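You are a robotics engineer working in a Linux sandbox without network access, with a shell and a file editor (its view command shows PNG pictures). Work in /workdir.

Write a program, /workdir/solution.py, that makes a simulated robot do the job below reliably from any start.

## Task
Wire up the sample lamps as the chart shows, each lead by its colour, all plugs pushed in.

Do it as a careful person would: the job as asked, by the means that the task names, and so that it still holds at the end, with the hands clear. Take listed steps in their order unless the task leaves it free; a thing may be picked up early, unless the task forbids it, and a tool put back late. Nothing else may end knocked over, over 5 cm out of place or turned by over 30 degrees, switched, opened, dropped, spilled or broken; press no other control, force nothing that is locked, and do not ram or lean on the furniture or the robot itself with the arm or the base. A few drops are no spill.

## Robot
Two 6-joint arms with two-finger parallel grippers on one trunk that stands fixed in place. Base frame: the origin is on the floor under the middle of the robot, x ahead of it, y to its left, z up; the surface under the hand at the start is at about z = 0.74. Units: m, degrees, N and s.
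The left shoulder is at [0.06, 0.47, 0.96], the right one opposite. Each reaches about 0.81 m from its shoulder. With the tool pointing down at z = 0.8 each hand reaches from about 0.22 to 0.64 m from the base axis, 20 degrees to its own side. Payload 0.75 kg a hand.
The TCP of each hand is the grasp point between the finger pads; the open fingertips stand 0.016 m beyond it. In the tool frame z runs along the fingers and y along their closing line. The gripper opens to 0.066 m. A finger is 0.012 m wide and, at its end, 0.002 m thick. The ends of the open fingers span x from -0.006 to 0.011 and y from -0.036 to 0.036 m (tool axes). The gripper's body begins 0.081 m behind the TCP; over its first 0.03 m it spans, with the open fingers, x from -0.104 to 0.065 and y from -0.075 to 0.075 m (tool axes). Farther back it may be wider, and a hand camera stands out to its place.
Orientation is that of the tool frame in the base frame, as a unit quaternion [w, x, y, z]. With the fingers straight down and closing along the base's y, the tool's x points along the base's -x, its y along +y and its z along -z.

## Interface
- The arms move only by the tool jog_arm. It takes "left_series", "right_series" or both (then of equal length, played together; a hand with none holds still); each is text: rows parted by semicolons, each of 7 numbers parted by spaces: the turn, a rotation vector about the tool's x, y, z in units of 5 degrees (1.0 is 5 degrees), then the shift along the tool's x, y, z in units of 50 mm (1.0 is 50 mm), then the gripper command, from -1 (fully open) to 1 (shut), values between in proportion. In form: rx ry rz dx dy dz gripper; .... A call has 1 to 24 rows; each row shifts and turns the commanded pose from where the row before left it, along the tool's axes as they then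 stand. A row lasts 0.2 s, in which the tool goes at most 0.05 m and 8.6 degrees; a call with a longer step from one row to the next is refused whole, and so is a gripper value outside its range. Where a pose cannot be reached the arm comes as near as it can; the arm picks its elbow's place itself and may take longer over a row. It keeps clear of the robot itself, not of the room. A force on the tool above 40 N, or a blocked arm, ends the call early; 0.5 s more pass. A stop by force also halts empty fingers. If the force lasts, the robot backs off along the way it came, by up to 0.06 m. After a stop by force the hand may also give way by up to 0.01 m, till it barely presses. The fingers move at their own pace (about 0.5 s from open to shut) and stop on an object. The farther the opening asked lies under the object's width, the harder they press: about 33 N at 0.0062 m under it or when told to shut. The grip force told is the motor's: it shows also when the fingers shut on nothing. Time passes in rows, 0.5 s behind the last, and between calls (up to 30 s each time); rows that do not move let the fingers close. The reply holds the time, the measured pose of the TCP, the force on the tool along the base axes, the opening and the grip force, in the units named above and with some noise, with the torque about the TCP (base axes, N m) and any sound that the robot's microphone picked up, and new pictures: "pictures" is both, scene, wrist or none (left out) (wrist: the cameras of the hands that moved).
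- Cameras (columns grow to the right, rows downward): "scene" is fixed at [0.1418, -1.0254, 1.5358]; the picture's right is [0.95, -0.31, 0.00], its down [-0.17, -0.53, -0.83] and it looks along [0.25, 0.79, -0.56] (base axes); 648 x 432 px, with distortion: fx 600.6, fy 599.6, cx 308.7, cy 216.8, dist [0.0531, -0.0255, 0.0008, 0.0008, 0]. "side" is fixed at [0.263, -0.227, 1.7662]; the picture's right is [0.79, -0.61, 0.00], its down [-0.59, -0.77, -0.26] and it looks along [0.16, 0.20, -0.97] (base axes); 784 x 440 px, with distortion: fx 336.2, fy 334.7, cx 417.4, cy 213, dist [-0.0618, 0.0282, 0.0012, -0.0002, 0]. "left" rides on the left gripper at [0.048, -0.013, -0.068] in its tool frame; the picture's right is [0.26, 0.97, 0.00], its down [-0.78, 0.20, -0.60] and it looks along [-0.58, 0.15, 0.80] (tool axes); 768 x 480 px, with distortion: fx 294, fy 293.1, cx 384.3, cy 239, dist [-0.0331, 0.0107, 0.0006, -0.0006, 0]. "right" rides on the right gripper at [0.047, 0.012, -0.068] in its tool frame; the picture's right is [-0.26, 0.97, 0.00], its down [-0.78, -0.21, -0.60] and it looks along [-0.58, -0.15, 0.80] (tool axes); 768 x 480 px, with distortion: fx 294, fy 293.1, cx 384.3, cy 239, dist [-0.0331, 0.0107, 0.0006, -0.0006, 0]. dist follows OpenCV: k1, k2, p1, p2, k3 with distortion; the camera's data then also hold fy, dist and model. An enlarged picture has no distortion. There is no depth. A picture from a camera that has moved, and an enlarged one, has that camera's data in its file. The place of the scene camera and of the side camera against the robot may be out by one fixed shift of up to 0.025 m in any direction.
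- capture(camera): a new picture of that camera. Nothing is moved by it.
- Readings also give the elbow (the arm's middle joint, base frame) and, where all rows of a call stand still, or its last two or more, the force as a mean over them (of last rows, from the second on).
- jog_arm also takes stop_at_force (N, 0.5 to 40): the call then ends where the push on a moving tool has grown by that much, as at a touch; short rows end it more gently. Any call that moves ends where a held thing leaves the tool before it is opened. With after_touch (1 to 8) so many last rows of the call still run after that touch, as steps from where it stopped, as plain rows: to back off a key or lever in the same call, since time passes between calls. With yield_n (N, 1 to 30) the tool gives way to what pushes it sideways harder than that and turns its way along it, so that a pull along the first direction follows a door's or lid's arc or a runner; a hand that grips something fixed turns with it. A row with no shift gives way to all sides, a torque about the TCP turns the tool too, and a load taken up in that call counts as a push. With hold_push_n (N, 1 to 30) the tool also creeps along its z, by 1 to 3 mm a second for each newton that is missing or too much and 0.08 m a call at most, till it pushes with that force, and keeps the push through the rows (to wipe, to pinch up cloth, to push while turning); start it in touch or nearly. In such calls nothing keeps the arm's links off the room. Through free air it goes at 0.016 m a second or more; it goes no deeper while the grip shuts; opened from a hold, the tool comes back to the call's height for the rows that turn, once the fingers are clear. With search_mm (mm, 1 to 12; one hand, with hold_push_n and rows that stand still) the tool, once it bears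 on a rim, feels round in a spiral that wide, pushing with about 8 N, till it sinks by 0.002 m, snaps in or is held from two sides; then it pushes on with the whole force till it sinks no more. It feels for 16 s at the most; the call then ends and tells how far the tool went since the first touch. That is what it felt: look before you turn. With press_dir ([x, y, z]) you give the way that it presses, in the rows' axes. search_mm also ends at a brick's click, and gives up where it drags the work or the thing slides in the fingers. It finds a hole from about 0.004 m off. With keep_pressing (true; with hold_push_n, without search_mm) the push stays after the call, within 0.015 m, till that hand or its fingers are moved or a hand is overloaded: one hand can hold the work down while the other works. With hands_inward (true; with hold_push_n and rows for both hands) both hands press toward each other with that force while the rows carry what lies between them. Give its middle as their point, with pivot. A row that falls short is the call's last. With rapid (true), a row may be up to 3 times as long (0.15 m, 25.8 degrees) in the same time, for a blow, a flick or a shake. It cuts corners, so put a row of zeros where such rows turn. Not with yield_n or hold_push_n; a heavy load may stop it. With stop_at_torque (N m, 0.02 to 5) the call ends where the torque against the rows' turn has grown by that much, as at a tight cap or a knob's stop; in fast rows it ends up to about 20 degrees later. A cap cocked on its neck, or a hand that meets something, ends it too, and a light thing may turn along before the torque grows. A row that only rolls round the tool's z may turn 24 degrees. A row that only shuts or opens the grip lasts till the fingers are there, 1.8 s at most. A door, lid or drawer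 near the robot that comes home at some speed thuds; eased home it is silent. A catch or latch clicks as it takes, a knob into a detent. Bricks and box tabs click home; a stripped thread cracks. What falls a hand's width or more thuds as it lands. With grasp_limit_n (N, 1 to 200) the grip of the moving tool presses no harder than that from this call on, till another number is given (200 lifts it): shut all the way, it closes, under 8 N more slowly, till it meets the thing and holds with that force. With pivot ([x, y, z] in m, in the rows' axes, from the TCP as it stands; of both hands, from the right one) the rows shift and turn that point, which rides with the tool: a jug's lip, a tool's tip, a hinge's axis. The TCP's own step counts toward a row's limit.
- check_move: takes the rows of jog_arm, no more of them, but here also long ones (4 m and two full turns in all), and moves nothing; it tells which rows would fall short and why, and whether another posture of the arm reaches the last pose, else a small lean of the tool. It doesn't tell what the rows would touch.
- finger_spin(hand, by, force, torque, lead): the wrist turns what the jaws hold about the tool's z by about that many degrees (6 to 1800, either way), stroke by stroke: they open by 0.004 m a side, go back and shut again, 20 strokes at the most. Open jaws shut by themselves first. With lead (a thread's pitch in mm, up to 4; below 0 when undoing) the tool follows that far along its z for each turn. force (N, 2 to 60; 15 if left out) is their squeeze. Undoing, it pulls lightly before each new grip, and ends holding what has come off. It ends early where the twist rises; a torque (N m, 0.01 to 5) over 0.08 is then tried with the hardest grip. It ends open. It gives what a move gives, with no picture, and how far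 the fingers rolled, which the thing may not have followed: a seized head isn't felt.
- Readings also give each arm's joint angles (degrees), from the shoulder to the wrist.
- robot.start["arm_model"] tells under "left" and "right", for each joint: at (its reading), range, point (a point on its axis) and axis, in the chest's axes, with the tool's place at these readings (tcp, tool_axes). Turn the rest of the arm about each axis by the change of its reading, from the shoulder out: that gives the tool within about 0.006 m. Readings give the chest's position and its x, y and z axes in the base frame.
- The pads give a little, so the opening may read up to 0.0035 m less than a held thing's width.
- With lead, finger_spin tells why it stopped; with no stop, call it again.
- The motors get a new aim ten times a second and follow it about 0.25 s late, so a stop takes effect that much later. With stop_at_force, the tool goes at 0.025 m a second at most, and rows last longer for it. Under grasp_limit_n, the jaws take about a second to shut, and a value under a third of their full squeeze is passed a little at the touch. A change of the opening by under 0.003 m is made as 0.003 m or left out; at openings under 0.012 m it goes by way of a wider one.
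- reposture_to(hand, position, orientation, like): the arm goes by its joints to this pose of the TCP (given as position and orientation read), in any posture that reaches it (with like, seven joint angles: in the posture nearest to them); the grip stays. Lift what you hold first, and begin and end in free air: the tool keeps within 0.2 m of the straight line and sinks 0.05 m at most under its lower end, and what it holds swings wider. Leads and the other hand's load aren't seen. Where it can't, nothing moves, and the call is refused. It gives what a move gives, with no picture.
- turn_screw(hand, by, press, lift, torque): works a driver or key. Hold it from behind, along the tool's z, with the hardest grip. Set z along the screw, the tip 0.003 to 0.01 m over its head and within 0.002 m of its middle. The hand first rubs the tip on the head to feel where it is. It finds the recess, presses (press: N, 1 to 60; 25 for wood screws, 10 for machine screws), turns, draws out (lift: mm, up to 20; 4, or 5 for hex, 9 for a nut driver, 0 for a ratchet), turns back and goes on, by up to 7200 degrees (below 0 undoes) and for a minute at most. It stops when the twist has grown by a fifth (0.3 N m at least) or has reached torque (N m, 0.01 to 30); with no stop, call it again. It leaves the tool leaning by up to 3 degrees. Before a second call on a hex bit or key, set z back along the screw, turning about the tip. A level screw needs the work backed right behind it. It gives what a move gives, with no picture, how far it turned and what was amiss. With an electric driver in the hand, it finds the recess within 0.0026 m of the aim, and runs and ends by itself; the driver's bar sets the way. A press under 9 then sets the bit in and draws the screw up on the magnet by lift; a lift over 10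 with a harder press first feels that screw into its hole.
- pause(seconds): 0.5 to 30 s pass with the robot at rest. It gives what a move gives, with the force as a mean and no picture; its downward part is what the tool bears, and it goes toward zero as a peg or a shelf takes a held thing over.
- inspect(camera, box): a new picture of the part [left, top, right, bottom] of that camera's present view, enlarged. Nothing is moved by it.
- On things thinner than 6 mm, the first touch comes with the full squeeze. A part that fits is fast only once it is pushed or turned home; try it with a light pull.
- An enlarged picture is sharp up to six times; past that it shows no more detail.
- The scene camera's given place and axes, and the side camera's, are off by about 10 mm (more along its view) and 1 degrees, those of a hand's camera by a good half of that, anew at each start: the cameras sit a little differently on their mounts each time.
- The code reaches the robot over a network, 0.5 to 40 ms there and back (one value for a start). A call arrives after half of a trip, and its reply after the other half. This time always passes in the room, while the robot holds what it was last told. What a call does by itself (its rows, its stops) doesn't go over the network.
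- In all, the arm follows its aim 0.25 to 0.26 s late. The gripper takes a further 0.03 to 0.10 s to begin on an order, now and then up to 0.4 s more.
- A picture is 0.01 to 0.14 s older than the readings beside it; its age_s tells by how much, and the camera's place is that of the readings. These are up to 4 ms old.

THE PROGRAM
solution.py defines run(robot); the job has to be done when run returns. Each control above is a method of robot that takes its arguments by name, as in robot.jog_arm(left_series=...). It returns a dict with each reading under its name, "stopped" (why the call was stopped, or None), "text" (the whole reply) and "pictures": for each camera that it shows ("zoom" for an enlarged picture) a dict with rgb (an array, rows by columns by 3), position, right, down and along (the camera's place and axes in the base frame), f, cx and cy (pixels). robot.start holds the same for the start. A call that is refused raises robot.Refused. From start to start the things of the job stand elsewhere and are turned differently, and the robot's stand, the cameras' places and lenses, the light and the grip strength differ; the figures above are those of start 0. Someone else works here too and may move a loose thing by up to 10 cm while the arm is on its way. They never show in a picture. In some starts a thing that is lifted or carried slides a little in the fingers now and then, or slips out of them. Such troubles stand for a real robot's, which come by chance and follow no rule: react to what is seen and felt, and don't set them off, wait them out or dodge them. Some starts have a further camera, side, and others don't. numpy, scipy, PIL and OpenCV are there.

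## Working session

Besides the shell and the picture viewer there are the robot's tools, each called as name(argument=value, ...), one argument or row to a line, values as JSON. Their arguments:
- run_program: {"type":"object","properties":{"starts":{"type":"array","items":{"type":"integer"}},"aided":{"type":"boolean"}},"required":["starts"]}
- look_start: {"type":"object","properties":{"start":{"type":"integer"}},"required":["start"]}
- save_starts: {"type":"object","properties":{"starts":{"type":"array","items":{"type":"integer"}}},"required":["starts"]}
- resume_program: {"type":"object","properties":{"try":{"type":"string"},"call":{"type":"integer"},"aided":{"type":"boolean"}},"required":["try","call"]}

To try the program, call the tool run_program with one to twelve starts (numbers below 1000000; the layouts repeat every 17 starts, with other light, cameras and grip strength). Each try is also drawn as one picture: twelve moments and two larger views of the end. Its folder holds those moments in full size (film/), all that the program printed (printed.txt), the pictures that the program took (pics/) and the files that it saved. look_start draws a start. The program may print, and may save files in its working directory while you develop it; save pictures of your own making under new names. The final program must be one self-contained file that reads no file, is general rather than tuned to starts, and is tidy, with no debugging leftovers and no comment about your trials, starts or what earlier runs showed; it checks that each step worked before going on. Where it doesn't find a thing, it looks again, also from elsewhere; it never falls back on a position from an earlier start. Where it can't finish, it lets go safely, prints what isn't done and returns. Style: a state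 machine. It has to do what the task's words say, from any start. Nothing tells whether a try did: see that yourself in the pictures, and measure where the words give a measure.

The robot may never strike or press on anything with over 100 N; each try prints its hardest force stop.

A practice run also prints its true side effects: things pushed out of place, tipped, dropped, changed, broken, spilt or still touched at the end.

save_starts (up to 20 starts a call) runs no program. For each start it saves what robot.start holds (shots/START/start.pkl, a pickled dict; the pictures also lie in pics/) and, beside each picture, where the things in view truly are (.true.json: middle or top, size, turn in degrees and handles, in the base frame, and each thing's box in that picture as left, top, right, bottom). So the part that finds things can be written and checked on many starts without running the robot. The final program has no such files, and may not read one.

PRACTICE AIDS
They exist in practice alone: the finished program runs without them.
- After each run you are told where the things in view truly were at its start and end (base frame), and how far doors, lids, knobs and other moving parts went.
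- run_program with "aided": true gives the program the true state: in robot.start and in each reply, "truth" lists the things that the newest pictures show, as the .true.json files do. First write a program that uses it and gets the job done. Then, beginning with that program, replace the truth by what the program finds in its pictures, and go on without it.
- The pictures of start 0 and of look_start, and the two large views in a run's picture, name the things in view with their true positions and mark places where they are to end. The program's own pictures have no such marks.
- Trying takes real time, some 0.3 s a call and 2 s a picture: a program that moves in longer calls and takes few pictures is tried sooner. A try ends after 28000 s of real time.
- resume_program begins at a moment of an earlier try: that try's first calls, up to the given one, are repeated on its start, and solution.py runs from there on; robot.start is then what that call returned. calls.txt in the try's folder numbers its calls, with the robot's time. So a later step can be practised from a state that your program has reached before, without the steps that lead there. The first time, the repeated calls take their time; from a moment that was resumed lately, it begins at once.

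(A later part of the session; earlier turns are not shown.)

```bash
cd /workdir && cat src/h_plan.py src/i_states.py
```

```text
HOME = 0.0135
GRIP_PLACE = np.array([-0.002, 0, -0.0025])
INSERTING = (22, 0), (16, 0), (25, 10), (25, 18), (30, 24)
HAND_HULL = np.array([(x, y, -0.097) for x in np.linspace(-0.107, 0.062, 8) for y in np.linspace(-0.075, 0.075, 7)]
                     + [(x * (0.005 - 0.3 * z), y * (0.016 - 0.45 * z), z)
                        for x, y, z in product((1, -1), (1, -1), np.linspace(-0.097, 0, 6))])


@dataclass
class Job:
    """Take a plug to a socket or, with no socket, lay it down. Fingers: the hand's pose in the plug's frame."""

    cost: float
    hand: Hand
    plug: Plug
    fingers: np.ndarray
    target: np.ndarray = None
    socket: int = None


def cheapest(jobs):
    return min((job for job in jobs if job and np.isfinite(job.cost)), key=lambda job: job.cost, default=None)


def seat(row, socket, roll=0.0, out=0.0):
    """Pose of a plug that is home in a socket, or that far out."""
    return heading(row.places[socket], row.yaw, roll) @ frame([-HOME - out, 0, 0])


def strain(hand, row, pose):
    """How awkward a pose is for an arm; infinite if it is out of reach or too near the units."""
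    hull = carry(pose, HAND_HULL)
    if np.any((row.before(hull) < 0.003) & (hull[:, 2] < row.table + 0.105)):
        return np.inf
    try:
        _, shoulder, _, forearm, wrist, _ = np.degrees(hand.joints_for(pose, hand.chain.rest))
    except Stopped:
        return np.inf
    return (max(shoulder - 52, 0) ** 2 + max(18 - abs(wrist), 0) ** 2) / 100 + max(abs(forearm) - 70, 0) / 30


def insertions(hands, row, plug, socket):
    """The ways for one hand to take a plug to a socket; rolling the plug about its pin lengthens the reach."""
    for hand, (pitch, roll) in product(hands, INSERTING):
        target, fingers = seat(row, socket, -hand.sign * roll), tool_pose(GRIP_PLACE, 0, pitch)
        cost = strain(hand, row, target @ fingers) + roll / 30 + abs(pitch - 22) / 30
        if np.isfinite(cost):
            yield Job(cost + strain(hand, row, plug.level @ fingers), hand, plug, fingers, target, socket)


def liftings(hands, row, plug):
    """The ways to take a plug only to lay it down where it is handier."""
    for hand, yaw, pitch, roll in product(hands, (0, 10, -10), (15, 0, -20), (0, 15, -15)):
        fingers = tool_pose(GRIP_PLACE, yaw, pitch, roll)
        cost = 5 + (abs(yaw) + abs(roll)) / 10 + abs(pitch - 15) / 30
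        yield Job(cost + strain(hand, row, plug.level @ fingers), hand, plug, fingers)


def handy_spot(hands, row, job, socket, others):
    """A free spot where the job's hand can lay the plug and the socket's hand can take it."""
    fingers = tool_pose(GRIP_PLACE, 0, 25)
    taker = min(hands, key=lambda hand: -hand.sign * row.places[socket, 1])
    spots = []
    for out, aside in product(np.arange(0.06, 0.19, 0.03), np.arange(-0.2, 0.21, 0.02)):
        spot = seat(row, socket, out=out) @ frame([0, aside, 0.007 - SOCKET_HEIGHT])
        gaps = np.array([norm((spot[:3, 3] - other.place) * [0.5, 1, 0]) for other in others])
        cost = 10 * np.exp(-(gaps / 0.025) ** 2).sum() + 5 * np.hypot(out, aside)
        spots.append((cost + strain(job.hand, row, spot @ job.fingers) + strain(taker, row, spot @ fingers), spot))
    return min(spots, key=lambda item: item[0])[1]


def distance_to_line(point, start, end):
    way, offset = (end - start)[:2], (point - start)[:2]
    return norm(offset - way * np.clip(offset @ way / (way @ way), 0, 1))


def burying(row, plug, socket, others):
    """About how many other plugs will lie under this one or its cord once it is in the socket."""
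    start, bend = seat(row, socket)[:3, 3], seat(row, socket, out=0.05)[:3, 3]
    end = carry(plug.level, [-0.08, 0, 0])
    gaps = np.array([min(distance_to_line(other.place, start, bend), distance_to_line(other.place, bend, end))
                     for other in others])
    return np.exp(-(gaps / 0.025) ** 2).sum()


def choose_job(hands, row, lying, empty, failures):
    """The next job: an easy one that buries few other plugs and has not just failed."""
    choices = []
    for colour in sorted(set(empty.values())):
        sockets = sorted(socket for socket in empty if empty[socket] == colour)
        plugs = sorted((plug for plug in lying if plug.colour == colour), key=lambda plug: -plug.place[1])
        for plug, socket in zip(plugs, sockets) if len(plugs) == len(sockets) else product(plugs, sockets):
            job = cheapest(insertions(hands, row, plug, socket))
            if job is None or job.cost > 5:
                job = cheapest([job, *liftings(hands, row, plug)])
            if job:
                others = [other for other in lying if other is not plug]
                rank = 0.2 * job.cost + burying(row, plug, socket, others) + 2 * norm(row.places[socket] - plug.place)
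                choices.append((rank + 0.5 * failures[colour], job, socket, others))
    if not choices:
        return None
    _, job, socket, others = min(choices, key=lambda choice: choice[0])
    if job.socket is None:
        job.target = handy_spot(hands, row, job, socket, others)
    return job


def clearest_grip(sight, plug, fingers):
    """The fingers, moved along the plug to where they come down on the least of other things."""
    things = np.max(list(sight.shares.values()), 0) * (1 - sight.silhouette(plug.pose))
    sweep = np.array(list(product(np.linspace(-0.007, 0.007, 6), (-0.014, -0.011, 0.011, 0.014), (0, -0.006, -0.012))))
    options = [frame([along, 0, 0]) @ fingers for along in (0, -0.0025, 0.0025, -0.005, 0.005)]
    clutter = [sample(things, sight.project(carry(plug.level @ option, sweep))[None]).mean() for option in options]
    DBG['clutter']=np.array(clutter)*100 #DEV
    return options[np.argmin(clutter + 0.01 * np.arange(len(options)))]


# Poses of the left hand (x, y, z, yaw, pitch, roll), mirrored for the right; past the survey, x counts from the row.
SURVEY_POSES = ((0.37, 0.38, 0.92, -10, 0, 0), (0.40, 0.33, 0.87, 20, 45, 0), (0.39, 0.33, 0.89, -40, 15, 0),
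                (0.37, 0.24, 0.92, 30, 0, 0), (0.40, 0.22, 0.86, 10, 45, 15), (0.40, 0.15, 0.88, 40, 25, 0),
                (0.37, 0.10, 0.92, -20, 5, 0), (0.41, 0.07, 0.86, 0, 45, -10), (0.40, 0.06, 1.0, 0, 80, 0),
                (0.36, 0.18, 0.97, -10, 30, 0))
PARKED = 0.3, 0.42, 1.0, 0, 10, 0
WATCH_POSES = ((-0.125, 0.22, 1.01, 0, 0, 0), (-0.07, 0.13, 0.9, 0, 12, 0), (-0.17, 0.15, 0.94, 0, -8, 0),
               (-0.07, 0.33, 0.9, 0, 8, 0), (-0.17, 0.36, 0.94, 0, -8, 0), (-0.22, 0.25, 0.94, 0, -20, 0))
INSPECTION_POSES = (-0.06, 0.12, 0.87, 0, 22, 0), (-0.05, 0.31, 0.87, 0, 18, 0)
AIM_SHIFTS = np.array([[0, 0, 0], [0, 0, 0], [0, 2, 0], [0, -2, 0], [0, 0, 2], [0, 0, -2]]) / 1000
PUSHES = 15, 20, 25, 29, 33, 37
MOST_FAILURES = 8


def on_own_side(hand, x, y, z, yaw, pitch, roll):
    return tool_pose([x, hand.sign * y, z], hand.sign * yaw, pitch, hand.sign * roll)


class State(Enum):
    SURVEY = auto()
    LOOK = auto()
    APPROACH = auto()
    GRASP = auto()
    CARRY = auto()
    AIM = auto()
    ENTER = auto()
    PUSH = auto()
    RELEASE = auto()
    RECOVER = auto()
    INSPECT = auto()
    FINISH = auto()


class Wiring:
    """The state machine. Each state has a method of its name, which returns the next state."""

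    def __init__(self, robot):
        self.robot, self.hands = robot, [Hand(robot, 'left'), Hand(robot, 'right')]
        self.views = [View(robot.start['pictures'][hand.side], hand.optics, hand.joints, hand.opening)
                      for hand in self.hands]
        self.row = self.wanted = self.job = self.held = None
        self.seated, self.latched, self.failures = {}, set(), Counter()
        self.surveys = self.searches = self.aims = self.inspections = 0

    def run(self):
        state, steps = State.SURVEY, 0
        while state is not State.FINISH and steps < 600:
            steps += 1
            try:
                state = getattr(self, state.name.lower())()
            except (Stopped, NotSeen, self.robot.Refused) as trouble:
                say('TROUBLE',state.name,repr(trouble)[:150]) #DEV
                state = self.after_trouble(state)
        self.finish()

    def after_trouble(self, state):
        if state is State.SURVEY:
            return State.SURVEY if self.surveys < 3 else State.FINISH
        if state in (State.ENTER, State.PUSH) and self.job.hand.holds_plug:
            return State.AIM
        if state in (State.LOOK, State.INSPECT):
            self.searches += 1
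            return State.LOOK
        return State.RECOVER

    @property
    def empty(self):
        return {socket: colour for socket, colour in self.wanted.items() if socket not in self.seated}

    def station(self, hand, pose):
        """Take a hand, open, to a pose that is given from the row."""
        pose = frame([self.row.face[0, 3], 0, 0]) @ on_own_side(hand, *pose)
        if hand.grip > -1 or norm(pose_gap(pose, hand.pose)) > 0.04:
            hand.grip = -1.0
            hand.move(pose)
        if hand.adrift:
            hand.set_posture(pose)

    def survey(self):
        """Picture the row and the chart from many sides; find the arms' errors, the sockets and the wiring."""
        shift = frame(np.array([-0.02, 0, 0.02]) * self.surveys)
        self.surveys += 1
        for hand in self.hands:
            hand.set_posture(on_own_side(hand, *PARKED))
        for hand in self.hands:
            for pose in SURVEY_POSES:
                hand.move(shift @ on_own_side(hand, *pose))
                self.views.append(hand.look())
            hand.move(on_own_side(hand, *PARKED))
        arms = [hand.optics for hand in self.hands]
        points, certainty = calibrate(self.views, arms)
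        self.row = Row(self.views, arms, certainty)
        self.wanted = read_chart(self.views, points, self.row)
        for hand in self.hands:
            hand.white = table_white([view for view in self.views if view.optics is hand.optics], self.row.face)
        NOTES.append(('cal',[a.errors for a in arms],self.row.face,self.row.places,self.wanted,[h.white for h in self.hands])) #DEV
        return State.LOOK

    def look(self):
        """Find the plugs that are still to go in, from other places if need be, and choose a job."""
        empty = {socket: colour for socket, colour in self.empty.items() if self.failures[colour] < MOST_FAILURES}
        if len(self.seated)>=MAXP or sum(self.failures.values())>MAXF: return State.FINISH #DEV
        if not empty or self.searches >= len(WATCH_POSES):
            return State.INSPECT
        found, lying = [], []
        for hand in self.hands:
            self.station(hand, WATCH_POSES[self.searches])
            sight = hand.look()
            plugs = find_lying(sight, self.row.face, set(self.empty.values()), self.seated.values())
            found += [(norm(plug.place - sight.eye), plug) for plug in plugs]
        for _, plug in sorted(found, key=lambda item: item[0]):
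            if all(norm(plug.place - other.place) > 0.011 for other in lying):
                lying.append(plug)
        self.job = choose_job(self.hands, self.row, lying, empty, self.failures)
        self.searches = 0 if self.job else self.searches + 1
        j=self.job;say(f'look {len(lying)}/{len(empty)}',*([j.hand.side,j.plug.colour,j.plug.place*1000,round(j.plug.yaw),'->',j.socket,round(j.cost,1)] if j else []),level=1+(j is not None and j.socket is not None)) #DEV
        return State.APPROACH if self.job else State.LOOK

    def approach(self):
        """Hover over the plug and fit its pose from close by."""
        job, hand = self.job, self.job.hand
        self.station(self.hands[hand is self.hands[0]], WATCH_POSES[0])
        hand.set_opening(0.023)
        for _ in range(3):
            hand.move(job.plug.level @ job.fingers @ frame([0, 0, -0.045]), within=0.006)
            sight = hand.look()
            plug = refit_lying(sight, self.row.face, job.plug, self.seated.values())
            moved, job.plug = norm(pose_gap(plug.level, job.plug.level) * [1, 1, 1, 0.04, 0.04, 0.04]), plug
            say('  hover',round(moved*1000,1),plug.place*1000,round(plug.fit,2),level=2) #DEV
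            if np.isinf(strain(hand, self.row, plug.level @ job.fingers)):
                break
            if moved < 0.012:
                job.fingers = clearest_grip(sight, plug, job.fingers)
                return State.GRASP
        raise NotSeen('the plug within reach')

    def grasp(self):
        """Shut the fingers on the plug; every second failure, higher up, above cords that lie beside it."""
        job, hand = self.job, self.job.hand
        goal = frame([0, 0, 0.003 * (self.failures[job.plug.colour] % 2)]) @ job.plug.level @ job.fingers
        hand.move(goal @ frame([0, 0, -0.015]), pace=0.015, within=0.002)
        hand.glide(goal, pace=0.005)
        gap=pose_gap(goal,hand.pose)[:3]*1000 #DEV
        hand.set_opening(0)
        say('  grip',hand.opening,gap,DBG['clutter'],level=2) #DEV
        if not hand.holds_plug:
            raise NotSeen('the plug alone between the fingers')
        self.held, self.aims = between_pads(inv(hand.pose) @ job.plug.level), 0
        return State.CARRY

    def carry(self):
        """Carry the plug low and well before the row, to just outside its socket or down to the table."""
        job, hand = self.job, self.job.hand
        if job.socket is None:
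            goal = job.target @ job.fingers
            goal[2, 3] += max(0, self.row.table + 0.001 - carry(goal @ self.held, np.vstack([BODY, BOOT]))[:, 2].min())
        else:
            goal = job.target @ frame([-0.02, 0, 0]) @ inv(self.held)
        aloft = hand.pose, goal.copy()
        for pose in aloft:
            pose[0, 3] -= np.clip(0.07 - self.row.before(pose[:3, 3]), 0, 0.03)
            pose[2, 3] = self.row.table + 0.06
        hand.move(*aloft, pace=0.025)
        hand.move(goal, pace=0.012)
        return State.RELEASE if job.socket is None else State.AIM

    def aim(self):
        """See how the plug lies in the fingers, and set its pin right before the socket."""
        job, hand = self.job, self.job.hand
        if self.aims:
            hand.glide(frame(-0.012 * job.target[:3, 0]) @ hand.pose, pace=0.004)
        if self.aims == len(AIM_SHIFTS) or not hand.holds_plug:
            raise NotSeen('the plug going in')
        self.held = refit_held(hand.look(), job.plug.colour, self.held)
        x, _, z = inv(self.held)[:3, 3]
        if not (-0.013 < x < 0.007 and z < 0.003) or np.isinf(strain(hand, self.row, job.target @ inv(self.held))):
            raise NotSeen('the plug well in the fingers')
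        hand.move(self.hand_pose(0.013, AIM_SHIFTS[self.aims]), pace=0.002, within=0.0013)
        self.aims += 1
        return State.ENTER

    def hand_pose(self, out, shift=0):
        """The hand's pose when the held plug is that far from home."""
        return frame(shift - out * self.job.target[:3, 0]) @ self.job.target @ inv(self.held)

    def still_out(self):
        return -(inv(self.job.target) @ self.job.hand.pose @ self.held)[0, 3]

    def enter(self):
        """Ease the pin into the socket, and try with a light push whether it is in."""
        job, hand = self.job, self.job.hand
        hand.snapped = False
        hand.glide(self.hand_pose(0.005, AIM_SHIFTS[self.aims - 1]), pace=0.0012)
        self.dev('enter') #DEV
        hand.push(self.hand_pose(0.004), 6 * job.target[:3, 0], job.target[:3, 3])
        self.dev(6) #DEV
        if self.still_out() >= 0.0075: say('MISSED',job.socket) #DEV
        return State.PUSH if self.still_out() < 0.0075 else State.AIM

    def dev(self,tag): #DEV
        h=self.job.hand;gap=inv(self.job.target)@h.pose@self.held;say('  push',tag,gap[:3,3]*1000,np.degrees(turn_vector(gap[:3,:3])),h.force,h.snapped,level=2) #DEV
    def push(self):
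        """Push harder step by step until the plug snaps home, or is home and bears the hardest push."""
        job, hand, axis = self.job, self.job.hand, self.job.target[:3, 0]
        for force in PUSHES:
            if hand.snapped or hand.force @ axis < -35:
                break
            hand.push(self.hand_pose(0.002), force * axis, job.target[:3, 3])
            self.dev(force) #DEV
        out = self.still_out()
        hand.push(hand.pose, 0 * axis, job.target[:3, 3])
        if not hand.snapped: say('NO SNAP',job.socket,round(out*1000,1)) #DEV
        if not hand.snapped and (out > 0.0005 or self.aims < 2):
            return State.AIM
        self.latched.add(job.socket)
        return State.RELEASE

    def release(self):
        """Let go, draw back, and see whether the plug has stayed in its socket."""
        job, hand = self.job, self.job.hand
        self.let_go(hand)
        if job.socket is not None:
            plug = Plug(job.plug.colour, [hand.look()], job.target, SEATED_SPREAD)
            say('  seated',job.socket,plug.change[:3]*1000,np.degrees(plug.change[3:]),round(plug.fit,2),level=2) #DEV
            NOTES.append(('seated',hand.side,len(REC.log)-1,plug.colour,job.target,plug.pose)) #DEV
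            if plug.fit < 0.3:
                raise NotSeen('the plug in its socket')
            self.seated[job.socket] = job.target
        return State.LOOK

    def let_go(self, hand):
        if hand.grip == 1:
            hand.set_opening(0.023)
        hand.glide(hand.pose @ frame([0, 0, -0.045]), pace=0.015)

    def recover(self):
        """Take a plug that is still held back to where it lay; otherwise let go and look again."""
        job, hand = self.job, self.job.hand
        self.failures[job.plug.colour] += 1
        if hand.holds_plug and job.socket is not None:
            job.socket, job.target = None, job.plug.level
            return State.CARRY
        with suppress(Stopped):
            self.let_go(hand)
        return State.LOOK

    def inspect(self):
        """Look at every socket from close by; what is not home there is done again."""
        self.inspections += 1
        sights = []
        for hand in self.hands:
            for pose in INSPECTION_POSES:
                self.station(hand, pose)
                sights.append(hand.look())
            self.station(hand, WATCH_POSES[0])
        info=[] #DEV
        for socket, colour in self.wanted.items():
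            home = self.seated.pop(socket, seat(self.row, socket))
            nearest = sorted(sights, key=lambda sight: norm(sight.eye - home[:3, 3]))[:2]
            plug = max((Plug(colour, [sight], home, SEATED_SPREAD) for sight in nearest), key=lambda plug: plug.fit)
            info.append(f'{plug.change[0]*1000:.1f}/{plug.fit:.1f}') #DEV
            if plug.fit > 0.4 and plug.change[0] > -0.003 and socket in self.latched:
                self.seated[socket] = home
        say('inspect',*info,level=1+(not self.empty)) #DEV
        self.searches = 0
        return State.LOOK if self.empty and self.inspections < 3 else State.FINISH

    def finish(self):
        """Let go, take the hands clear, and tell what is not done."""
        for hand in self.hands:
            with suppress(Stopped, self.robot.Refused):
                if hand.grip > -1:
                    self.let_go(hand)
                hand.move(on_own_side(hand, *PARKED))
        if self.wanted is None:
            print('Not done: the sockets or the chart could not be made out.')
        elif self.empty:
            print('Not done:', ', '.join(f'{colour} plug in socket {socket + 1} from the left'
                                         for socket, colour in self.empty.items()))
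        else:
            print('All leads are plugged in as the chart shows.')


def run(robot):
    Wiring(robot).run()
```

```bash
cd /workdir && cat src/f_plug.py dev/harness.py dev/lib.py dev/build.sh dev/show.py dev/ln.sh
```

```text
def ring_at(x, radius):
    angles = np.linspace(0, 2 * np.pi, 20, endpoint=False)
    return np.c_[np.full(20, x), radius * np.cos(angles), radius * np.sin(angles)]


def rounded_box(half, radius):
    bulges = np.array(list(product(range(3), repeat=3))[1:], float)
    corner = half - radius + radius * bulges / norm(bulges, axis=1)[:, None]
    return np.vstack([corner * signs for signs in product((1, -1), repeat=3)])


BODY = rounded_box(np.array([0.014, 0.007, 0.007]), 0.0015)
BOOT = np.vstack([ring_at(-0.014, 0.0042), ring_at(-0.025, 0.0029)])
CORD = np.vstack([ring_at(-0.025, 0.0026), ring_at(-0.038, 0.003)])


class Sight(View):
    """A view of the table in front of the row, sorted into the leads' colours."""

    def __init__(self, picture, optics, joints, opening, white):
        super().__init__(picture, optics, joints, opening)
        self.image = blur(np.float32(self.rgb / white), 0.7)
        self.clear = np.pad(self.free(0.001)[4:-4, 4:-4], 4)
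        self.shares = colour_shares(self.image)

    def shows(self, points):
        """Which of these points are in the picture and clear of the fingers."""
        return sample(self.clear, self.project(points)[None])[0] > 0

    def others(self, colour):
        """How much each pixel is of any lead colour but this one."""
        return np.max([share for name, share in self.shares.items() if name != colour], 0)

    def silhouette(self, pose, parts=(BODY, BOOT), project=None, shape=None):
        mask = np.zeros(shape or self.clear.shape, np.uint8)
        for part in parts:
            corners = (project or self.project)(carry(pose, part))
            cv2.fillConvexPoly(mask, cv2.convexHull(np.int32(corners * 16)), 1, shift=4)
        return mask

    def outline(self, pose):
        """Points on the plug (its own frame) that form its outline here, and the outline's normals."""
        parts = BODY, BOOT, CORD
        corners = [np.float32(self.project(carry(pose, part))) for part in parts]
        orders = [cv2.convexHull(pixels, returnPoints=False).ravel() for pixels in corners]
        hulls = [pixels[order] for pixels, order in zip(corners, orders)]
        scale = self.lens[0, 0] / norm(pose[:3, 3] - self.eye)
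        points, normals = [], []
        for k in (0, 1):
            loop = np.r_[orders[k], orders[k][0]]
            sides = np.diff(corners[k][loop], axis=0)
            way = np.r_[0, np.cumsum(norm(sides, axis=1))]
            stations = np.interp(np.arange(0, way[-1], 0.001 * scale), way, np.arange(len(loop)))
            side, part = stations.astype(int), stations[:, None] % 1
            along = parts[k][loop[side]] * (1 - part) + parts[k][loop[side + 1]] * part
            others = hulls[:k] + hulls[k + 1:]
            shown = [all(cv2.pointPolygonTest(hull, tuple(pixel), True) < -0.0006 * scale for hull in others)
                     for pixel in self.project(carry(pose, along))]
            points.append(along[shown])
            normals.append((sides[side][:, ::-1] * [1, -1] / norm(sides[side], axis=1)[:, None])[shown])
        return np.vstack(points), np.vstack(normals), scale

    def edges(self, pose, colour, reach):
        """The unhidden outline points, their normals, and where along these the colour ends (metres)."""
        points, normals, scale = self.outline(pose)
        steps = np.arange(0, max(2.5, reach * scale) + 2, 0.5)
        steps = np.r_[-steps[:0:-1], steps]
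        lines = self.project(carry(pose, points))[:, None] + steps[:, None] * normals[:, None]
        share, tone = sample(self.shares[colour], lines), sample(self.image, lines)
        edge = norm(tone[:, 6:-2] - tone[:, 2:-6], axis=2) * np.clip(share[:, :-8] - share[:, 8:], 0, 1)
        strength, steps = edge.max(1), steps[4:-4]
        top = np.maximum(edge - 0.6 * strength[:, None], 0) * (np.abs(steps - steps[edge.argmax(1), None]) < 2.5)
        ends = np.where(strength > 0.03, top @ steps / (top.sum(1) + 1e-9) / scale, np.inf)
        shown = self.shows(carry(pose, points))
        return points[shown], normals[shown] / scale, ends[shown], 0.0002 + 0.3 / scale


class Plug:
    """A plug's pose (x toward its pin), fitted to its outline in one or more sights."""

    def __init__(self, colour, sights, guess, spread, reach=0.004):
        self.colour, change = colour, np.zeros(6)
        prior = np.r_[np.array(spread[:3]) / 1000, np.radians(spread[3:])] ** -2.0
        for reach in np.geomspace(reach, 0.0007, 6):
            found = [sight.edges(guess @ twist(change), colour, reach) for sight in sights]
            ends = np.concatenate([edges[2] for edges in found])
            noise = np.concatenate([np.full(len(edges[2]), edges[3]) for edges in found])
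            seen = np.isfinite(ends)

            def across(trial):
                pose = guess @ twist(trial)
                return np.concatenate([(sight.project(carry(pose, points)) * normals).sum(1)
                                       for sight, (points, normals, *_) in zip(sights, found)])

            target = across(change) + np.where(seen, ends, 0)
            for _ in range(3):
                miss = across(change) - target
                jacobian = np.array([(across(change + 1e-5 * step) - target - miss) / 1e-5 for step in np.eye(6)])
                weight = seen / (1 + (miss / (0.25 * reach + noise / 2)) ** 2) / (2 * noise) ** 2
                change = change - np.linalg.solve(jacobian * weight @ jacobian.T + np.diag(prior),
                                                  jacobian @ (weight * miss) + prior * change)
        self.pose, self.change = guess @ twist(change), change
        inside = np.concatenate([sample(sight.others(colour), sight.project(carry(self.pose, points * 0.85))[None])[0]
                                 if len(points) else [] for sight, (points, *_) in zip(sights, found)])
        agrees = seen & (np.abs(miss) < 1.5 * noise)
        self.fit = agrees.sum() / max(np.sum(agrees | (inside < 0.5)), 45)
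        DBG['edges']=found #DEV

    @property
    def place(self):
        return self.pose[:3, 3]

    @property
    def yaw(self):
        return np.degrees(np.arctan2(self.pose[1, 0], self.pose[0, 0]))

    @property
    def level(self):
        """The pose without its roll, and without a tilt too small to be sure of."""
        rise = np.arcsin(self.pose[2, 0])
        return heading(self.place, self.yaw) @ twist([0, 0, 0, 0, -rise * (abs(rise) > 0.1), 0])


def between_pads(pose):
    """A plug's pose in the hand's frame, squared up by the pads."""
    along = pose[:3, 0] * [1, 0, 1] / norm(pose[::2, 0])
    across = np.array([0, np.sign(pose[1, 1]), 0])
    return frame(pose[:3, 3] * [1, 0, 1], np.c_[along, across, np.cross(along, across)])


def table_sheet(face, cell=0.001):
    """The stretch of table in front of the row, at the height of a lying plug's middle."""
    pose = face @ frame([0, 0.007 - SOCKET_HEIGHT, -0.003 - 0.18], turn([np.pi / 2, 0, 0]))
    return Sheet(pose, 1.3, 0.36, cell)


def table_white(views, face):
    """The table's colour in these views of one camera."""
    sheet = table_sheet(face, 0.005)
    places = sheet.places()
    near = (places[..., 0] > face[0, 3] - 0.2) & (np.abs(places[..., 1]) < 0.4)
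    return np.median(np.vstack([view.on_sheet(sheet, view.rgb)[near & (view.detail(sheet) > 300)] for view in views]), 0)


def best_match(sight, sheet, mask, spot):
    """Score, pose and silhouette of the lying plug that best explains a colour mask near a cell."""
    def to_window(points):
        drop = (sheet.pose[2, 3] - sight.eye[2]) / (points[:, 2:] - sight.eye[2])
        return sheet.cells(sight.eye + (points - sight.eye) * drop) - spot + 45

    window, best = cv2.getRectSubPix(mask, (115, 115), tuple(map(float, spot))), (-np.inf,)
    for yaw in range(0, 360, 10):
        plug = sight.silhouette(heading(sheet.place(spot), yaw), (BODY, BOOT, CORD), to_window, (91, 91))
        halo = cv2.dilate(plug, np.ones((7, 7))) - plug
        score = cv2.matchTemplate(window, np.float32((plug - 0.6 * halo) / plug.sum()), cv2.TM_CCORR)
        _, top, _, corner = cv2.minMaxLoc(score)
        best = max(best, (top, yaw, corner))
    return best[0], heading(sheet.place(spot + best[2] - 12), best[1])


def find_lying(sight, face, colours, seated):
    """The plugs of these colours that lie on the table in a sight; seated plugs' poses are left out."""
    sheet, plugs = table_sheet(face), []
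    clear = sight.clear.copy()
    for pose in seated:
        clear &= 1 - sight.silhouette(pose @ np.diag([1.1, 1.15, 1.15, 1]))
    for colour in colours:
        mask = sight.on_sheet(sheet, sight.shares[colour] * clear)
        bridged = cv2.morphologyEx(mask, cv2.MORPH_CLOSE, np.uint8(radii(5, 1) < 5.3))
        mask = np.maximum(mask, bridged * (sight.on_sheet(sheet, sight.others(colour)) + mask > 0.4))
        cores = cv2.distanceTransform(np.uint8(mask > 0.5), cv2.DIST_L2, 3)
        for _ in range(6):
            bulk = blur(np.minimum(cores, 7) ** 2, 4)
            if cores.max() < 4.5:
                break
            spot = np.array(cv2.minMaxLoc(bulk * (cores >= 4.5))[3])
            score, pose = best_match(sight, sheet, mask, spot)
            cv2.circle(cores, tuple(map(int, spot)), 8, 0, -1)
            if score > 0.58 and sight.shows(carry(pose, [[-0.028, 0, 0], [0, 0, 0], [0.014, 0, 0]])).all():
                plug = Plug(colour, [sight], pose, LYING_SPREAD)
                plug.score=score #DEV
                if plug.fit > 0.62 and all(norm(plug.place - other.place) > 0.011 for other in plugs):
                    plugs.append(plug)
                    cores *= 1 - sight.on_sheet(sheet, sight.silhouette(plug.pose))
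    return plugs


def refit_lying(sight, face, plug, seated):
    """A plug's pose from a close sight, also if it has been moved or rests on a cord."""
    near = sorted(find_lying(sight, face, [plug.colour], seated), key=lambda other: norm(other.place - plug.place))
    flat = Plug(plug.colour, [sight], heading([*plug.place[:2], table_sheet(face).pose[2, 3]], plug.yaw), LYING_SPREAD)
    if near and (flat.fit < 0.5 or norm(near[0].place - plug.place) < 0.015):
        flat = near[0]
    raised = Plug(plug.colour, [sight], flat.pose, TILTED_SPREAD)
    best = raised if raised.change[2] > 0.002 and raised.fit > flat.fit - 0.05 else flat
    if best.fit < 0.5:
        raise NotSeen('the plug where it lay')
    return best


def refit_held(sight, colour, held):
    """A held plug's pose in the fingertips' frame, also if it has slid."""
    tip = sight.tcp @ frame(FINGERTIP)
    plug = first = Plug(colour, [sight], tip @ held, HELD_SPREAD)
    if first.fit < 0.7:
        slides = product((-0.007, 0, 0.007), (0, -0.005), (-0.3, 0, 0.3))
        plug = max((Plug(colour, [sight], tip @ held @ twist([x, 0, z, 0, tilt, 0]), HELD_SPREAD)
                    for x, z, tilt in slides), key=lambda plug: plug.fit - 0.1 * (norm(plug.place - first.place) > 0.001))
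    d=inv(tip@held)@plug.pose;say('  held',d[:3,3]*1000,np.degrees(turn_vector(d[:3,:3])),round(first.fit,2),round(plug.fit,2),level=2) #DEV
    NOTES.append(('held',None,len(REC.log)-1,colour,tip@held,plug.pose)) #DEV
    if plug.fit < 0.35:
        raise NotSeen('the plug in the fingers')
    return between_pads(inv(tip) @ plug.pose)

# ---- development harness ----
import pickle as _pickle, time as _time
np.set_printoptions(precision=1, suppress=True, linewidth=200)
NOTES=[];DBG={};LINES=[]
def say(*a,level=1):
    t=f'[{len(REC.log)-1}] '+' '.join(str(x) for x in a);LINES.append(t)
    if level<=VERB: print(t)
class _Rec:
    def __init__(s,robot):
        s._r=robot;s.start=robot.start;s.Refused=robot.Refused;s.log=[('start',{},s._slim(robot.start))]
    def _slim(s,r):
        r=dict(r);P={}
        for k,p in (r.get('pictures') or {}).items():
            p=dict(p);p['png']=cv2.imencode('.png',p.pop('rgb'))[1];P[k]=p
        r['pictures']=P;return r
    def __getattr__(s,n):
        f=getattr(s._r,n)
        def g(**kw):
            r=f(**kw);s.log.append((n,kw,s._slim(r)));return r
        return g
_run=run
def run(robot):
    global REC
    REC=_Rec(robot);t=_time.process_time()
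    try: _run(REC)
    finally:
        _pickle.dump((REC.log,NOTES),open('log.pkl','wb'));open('lines.txt','w').write('\n'.join(LINES)+'\n')
        print('calls',len(REC.log),'time',REC.log[-1][2].get('time_s'),'cpu',round(_time.process_time()-t))
import glob,pickle,sys,time,json,os
for f in sorted(glob.glob('/workdir/src/[a-i]_*.py')): exec(compile(open(f).read(),f,'exec'))
np.set_printoptions(precision=2,suppress=True,linewidth=200)
DBG={}
def pic(p):
    p=dict(p);p['rgb']=cv2.imdecode(p['png'],1);return p
def joints_of(chain,r,side):
    w,x,y,z=r[side+'_orientation']
    return chain.solve(frame(r[side+'_position'],Rotation.from_quat([x,y,z,w]).as_matrix()),np.radians(r[side+'_joint angles'])[JOINTS])
def load(run,start_pics=True):
    log,notes=pickle.load(open(run+'/log.pkl','rb'));S=log[0][2]
    arms=[Optics(S,s) for s in ('left','right')];V=[]
    for n,kw,r in log[0 if start_pics else 1:]:
        for a,s in zip(arms,('left','right')):
            if s in r['pictures']: V.append(View(pic(r['pictures'][s]),a,joints_of(a.chain,r,s),r[s+'_finger_gap']))
    return log,arms,V
def cached(run):
    log,arms,V=load(run);E,pts=pickle.load(open(run+'/cal.pkl','rb'))
    for a,e in zip(arms,E): a.correct(e)
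    for v in V: v.locate()
    return arms,V,pts
RUNS=sorted(glob.glob('/workdir/runs/01[0-2]_*'))
def mont(ims,out,cols=2):
    H=max(i.shape[0] for i in ims);W=max(i.shape[1] for i in ims);rows=(len(ims)+cols-1)//cols
    M=np.zeros((H*rows,W*cols,3),np.uint8)
    for k,i in enumerate(ims):
        if i.ndim==2: i=np.dstack([i]*3)
        M[k//cols*H:k//cols*H+i.shape[0],k%cols*W:k%cols*W+i.shape[1]]=np.clip(i,0,255)[...,::-1]
    cv2.imwrite('/workdir/v/'+out,M)
def to_sight(v,white):
    p=dict(rgb=v.rgb,f=v.lens[0,0],fy=v.lens[1,1],cx=v.lens[0,2],cy=v.lens[1,2]);return Sight(p,v.optics,v.joints,v.opening,white)
def draw(s,plugs,im=None):
    im=s.rgb.copy() if im is None else im
    for p in plugs:
        P=s.outline(p.pose)[0]
        for u in s.project(carry(p.pose,P)): cv2.circle(im,tuple(np.int32(np.round(u))),0,(255,255,255),-1)
    return im
def truth(k):
    T={}
    for c in ('scene','left','right','side'):
        for t in json.load(open(f'/workdir/shots/{k}/pics/000_{c}.true.json'))['things']:
            if 'plug' in t['name']: T[tuple(t['centre'])]=t
    return list(T.values())
def replay(name):
    run=glob.glob('/workdir/runs/'+name+'*')[0];log,notes=pickle.load(open(run+'/log.pkl','rb'))
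    _,errs,face,places,wanted,white=[n for n in notes if n[0]=='cal'][0];arms={}
    for s,e,w in zip(('left','right'),errs,white):
        a=arms[s]=Optics(log[0][2],s);a.correct(e);a.white=w
    def sight(i):
        while not log[i][2]['pictures']: i-=1
        r=log[i][2];s=list(r['pictures'])[0];a=arms[s]
        return Sight(pic(r['pictures'][s]),a,joints_of(a.chain,r,s),r[s+'_finger_gap'],a.white)
    row=Row.__new__(Row);row.face,row.places=face,places
    return log,notes,row,wanted,sight,open(run+'/lines.txt').read().split('\n')
#!/bin/bash
# build.sh dev "VERB=1;MAXP=14;MAXF=9"  |  build.sh final
cd /workdir
if [ "$1" = final ]; then cat src/[a-z]_*.py | grep -v '#DEV' > solution.py
else (cat src/[a-z]_*.py dev/harness.py; echo "VERB=0;MAXP=14;MAXF=99"; echo "$2") > solution.py; fi
python3 -m py_compile solution.py && wc -l solution.py
# show.py RUN call[:side] ...  -> v/m1.png (pictures turned upright)
import sys,pickle,cv2,numpy as np,glob
run=glob.glob('/workdir/runs/'+sys.argv[1]+'*')[0];log,notes=pickle.load(open(run+'/log.pkl','rb'));ims=[]
for a in sys.argv[2:]:
    i=int(a)
    while not log[i][2]['pictures']: i-=1
    for s,p in log[i][2]['pictures'].items():
        im=cv2.imdecode(p['png'],1)[::-1,::-1,::-1].copy();cv2.putText(im,f'{i} {s}',(5,20),0,0.6,(0,255,255),2);ims.append(im)
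cols=2 if len(ims)>1 else 1;H,W=ims[0].shape[:2];M=np.zeros((H*((len(ims)+cols-1)//cols),W*cols,3),np.uint8)
for k,i in enumerate(ims): M[k//cols*H:k//cols*H+H,k%cols*W:k%cols*W+W]=i
if len(ims)>2: M=cv2.resize(M,None,fx=0.8,fy=0.8,interpolation=cv2.INTER_AREA)
cv2.imwrite('/workdir/v/m1.png',M)
#!/bin/bash
# ln.sh RUN from to
awk -F'[][]' -v a=$2 -v b=$3 '$2>=a && $2<=b' /workdir/runs/$1*/lines.txt | grep -v ' gap ' | sed 's/stopped in row \([0-9]*\) ([a-z]* hand): the force on the tool passed its limit at/r\1/; s/(the readings.*//; s/  */ /g; s/\[ /[/g' | cut -c1-120
```

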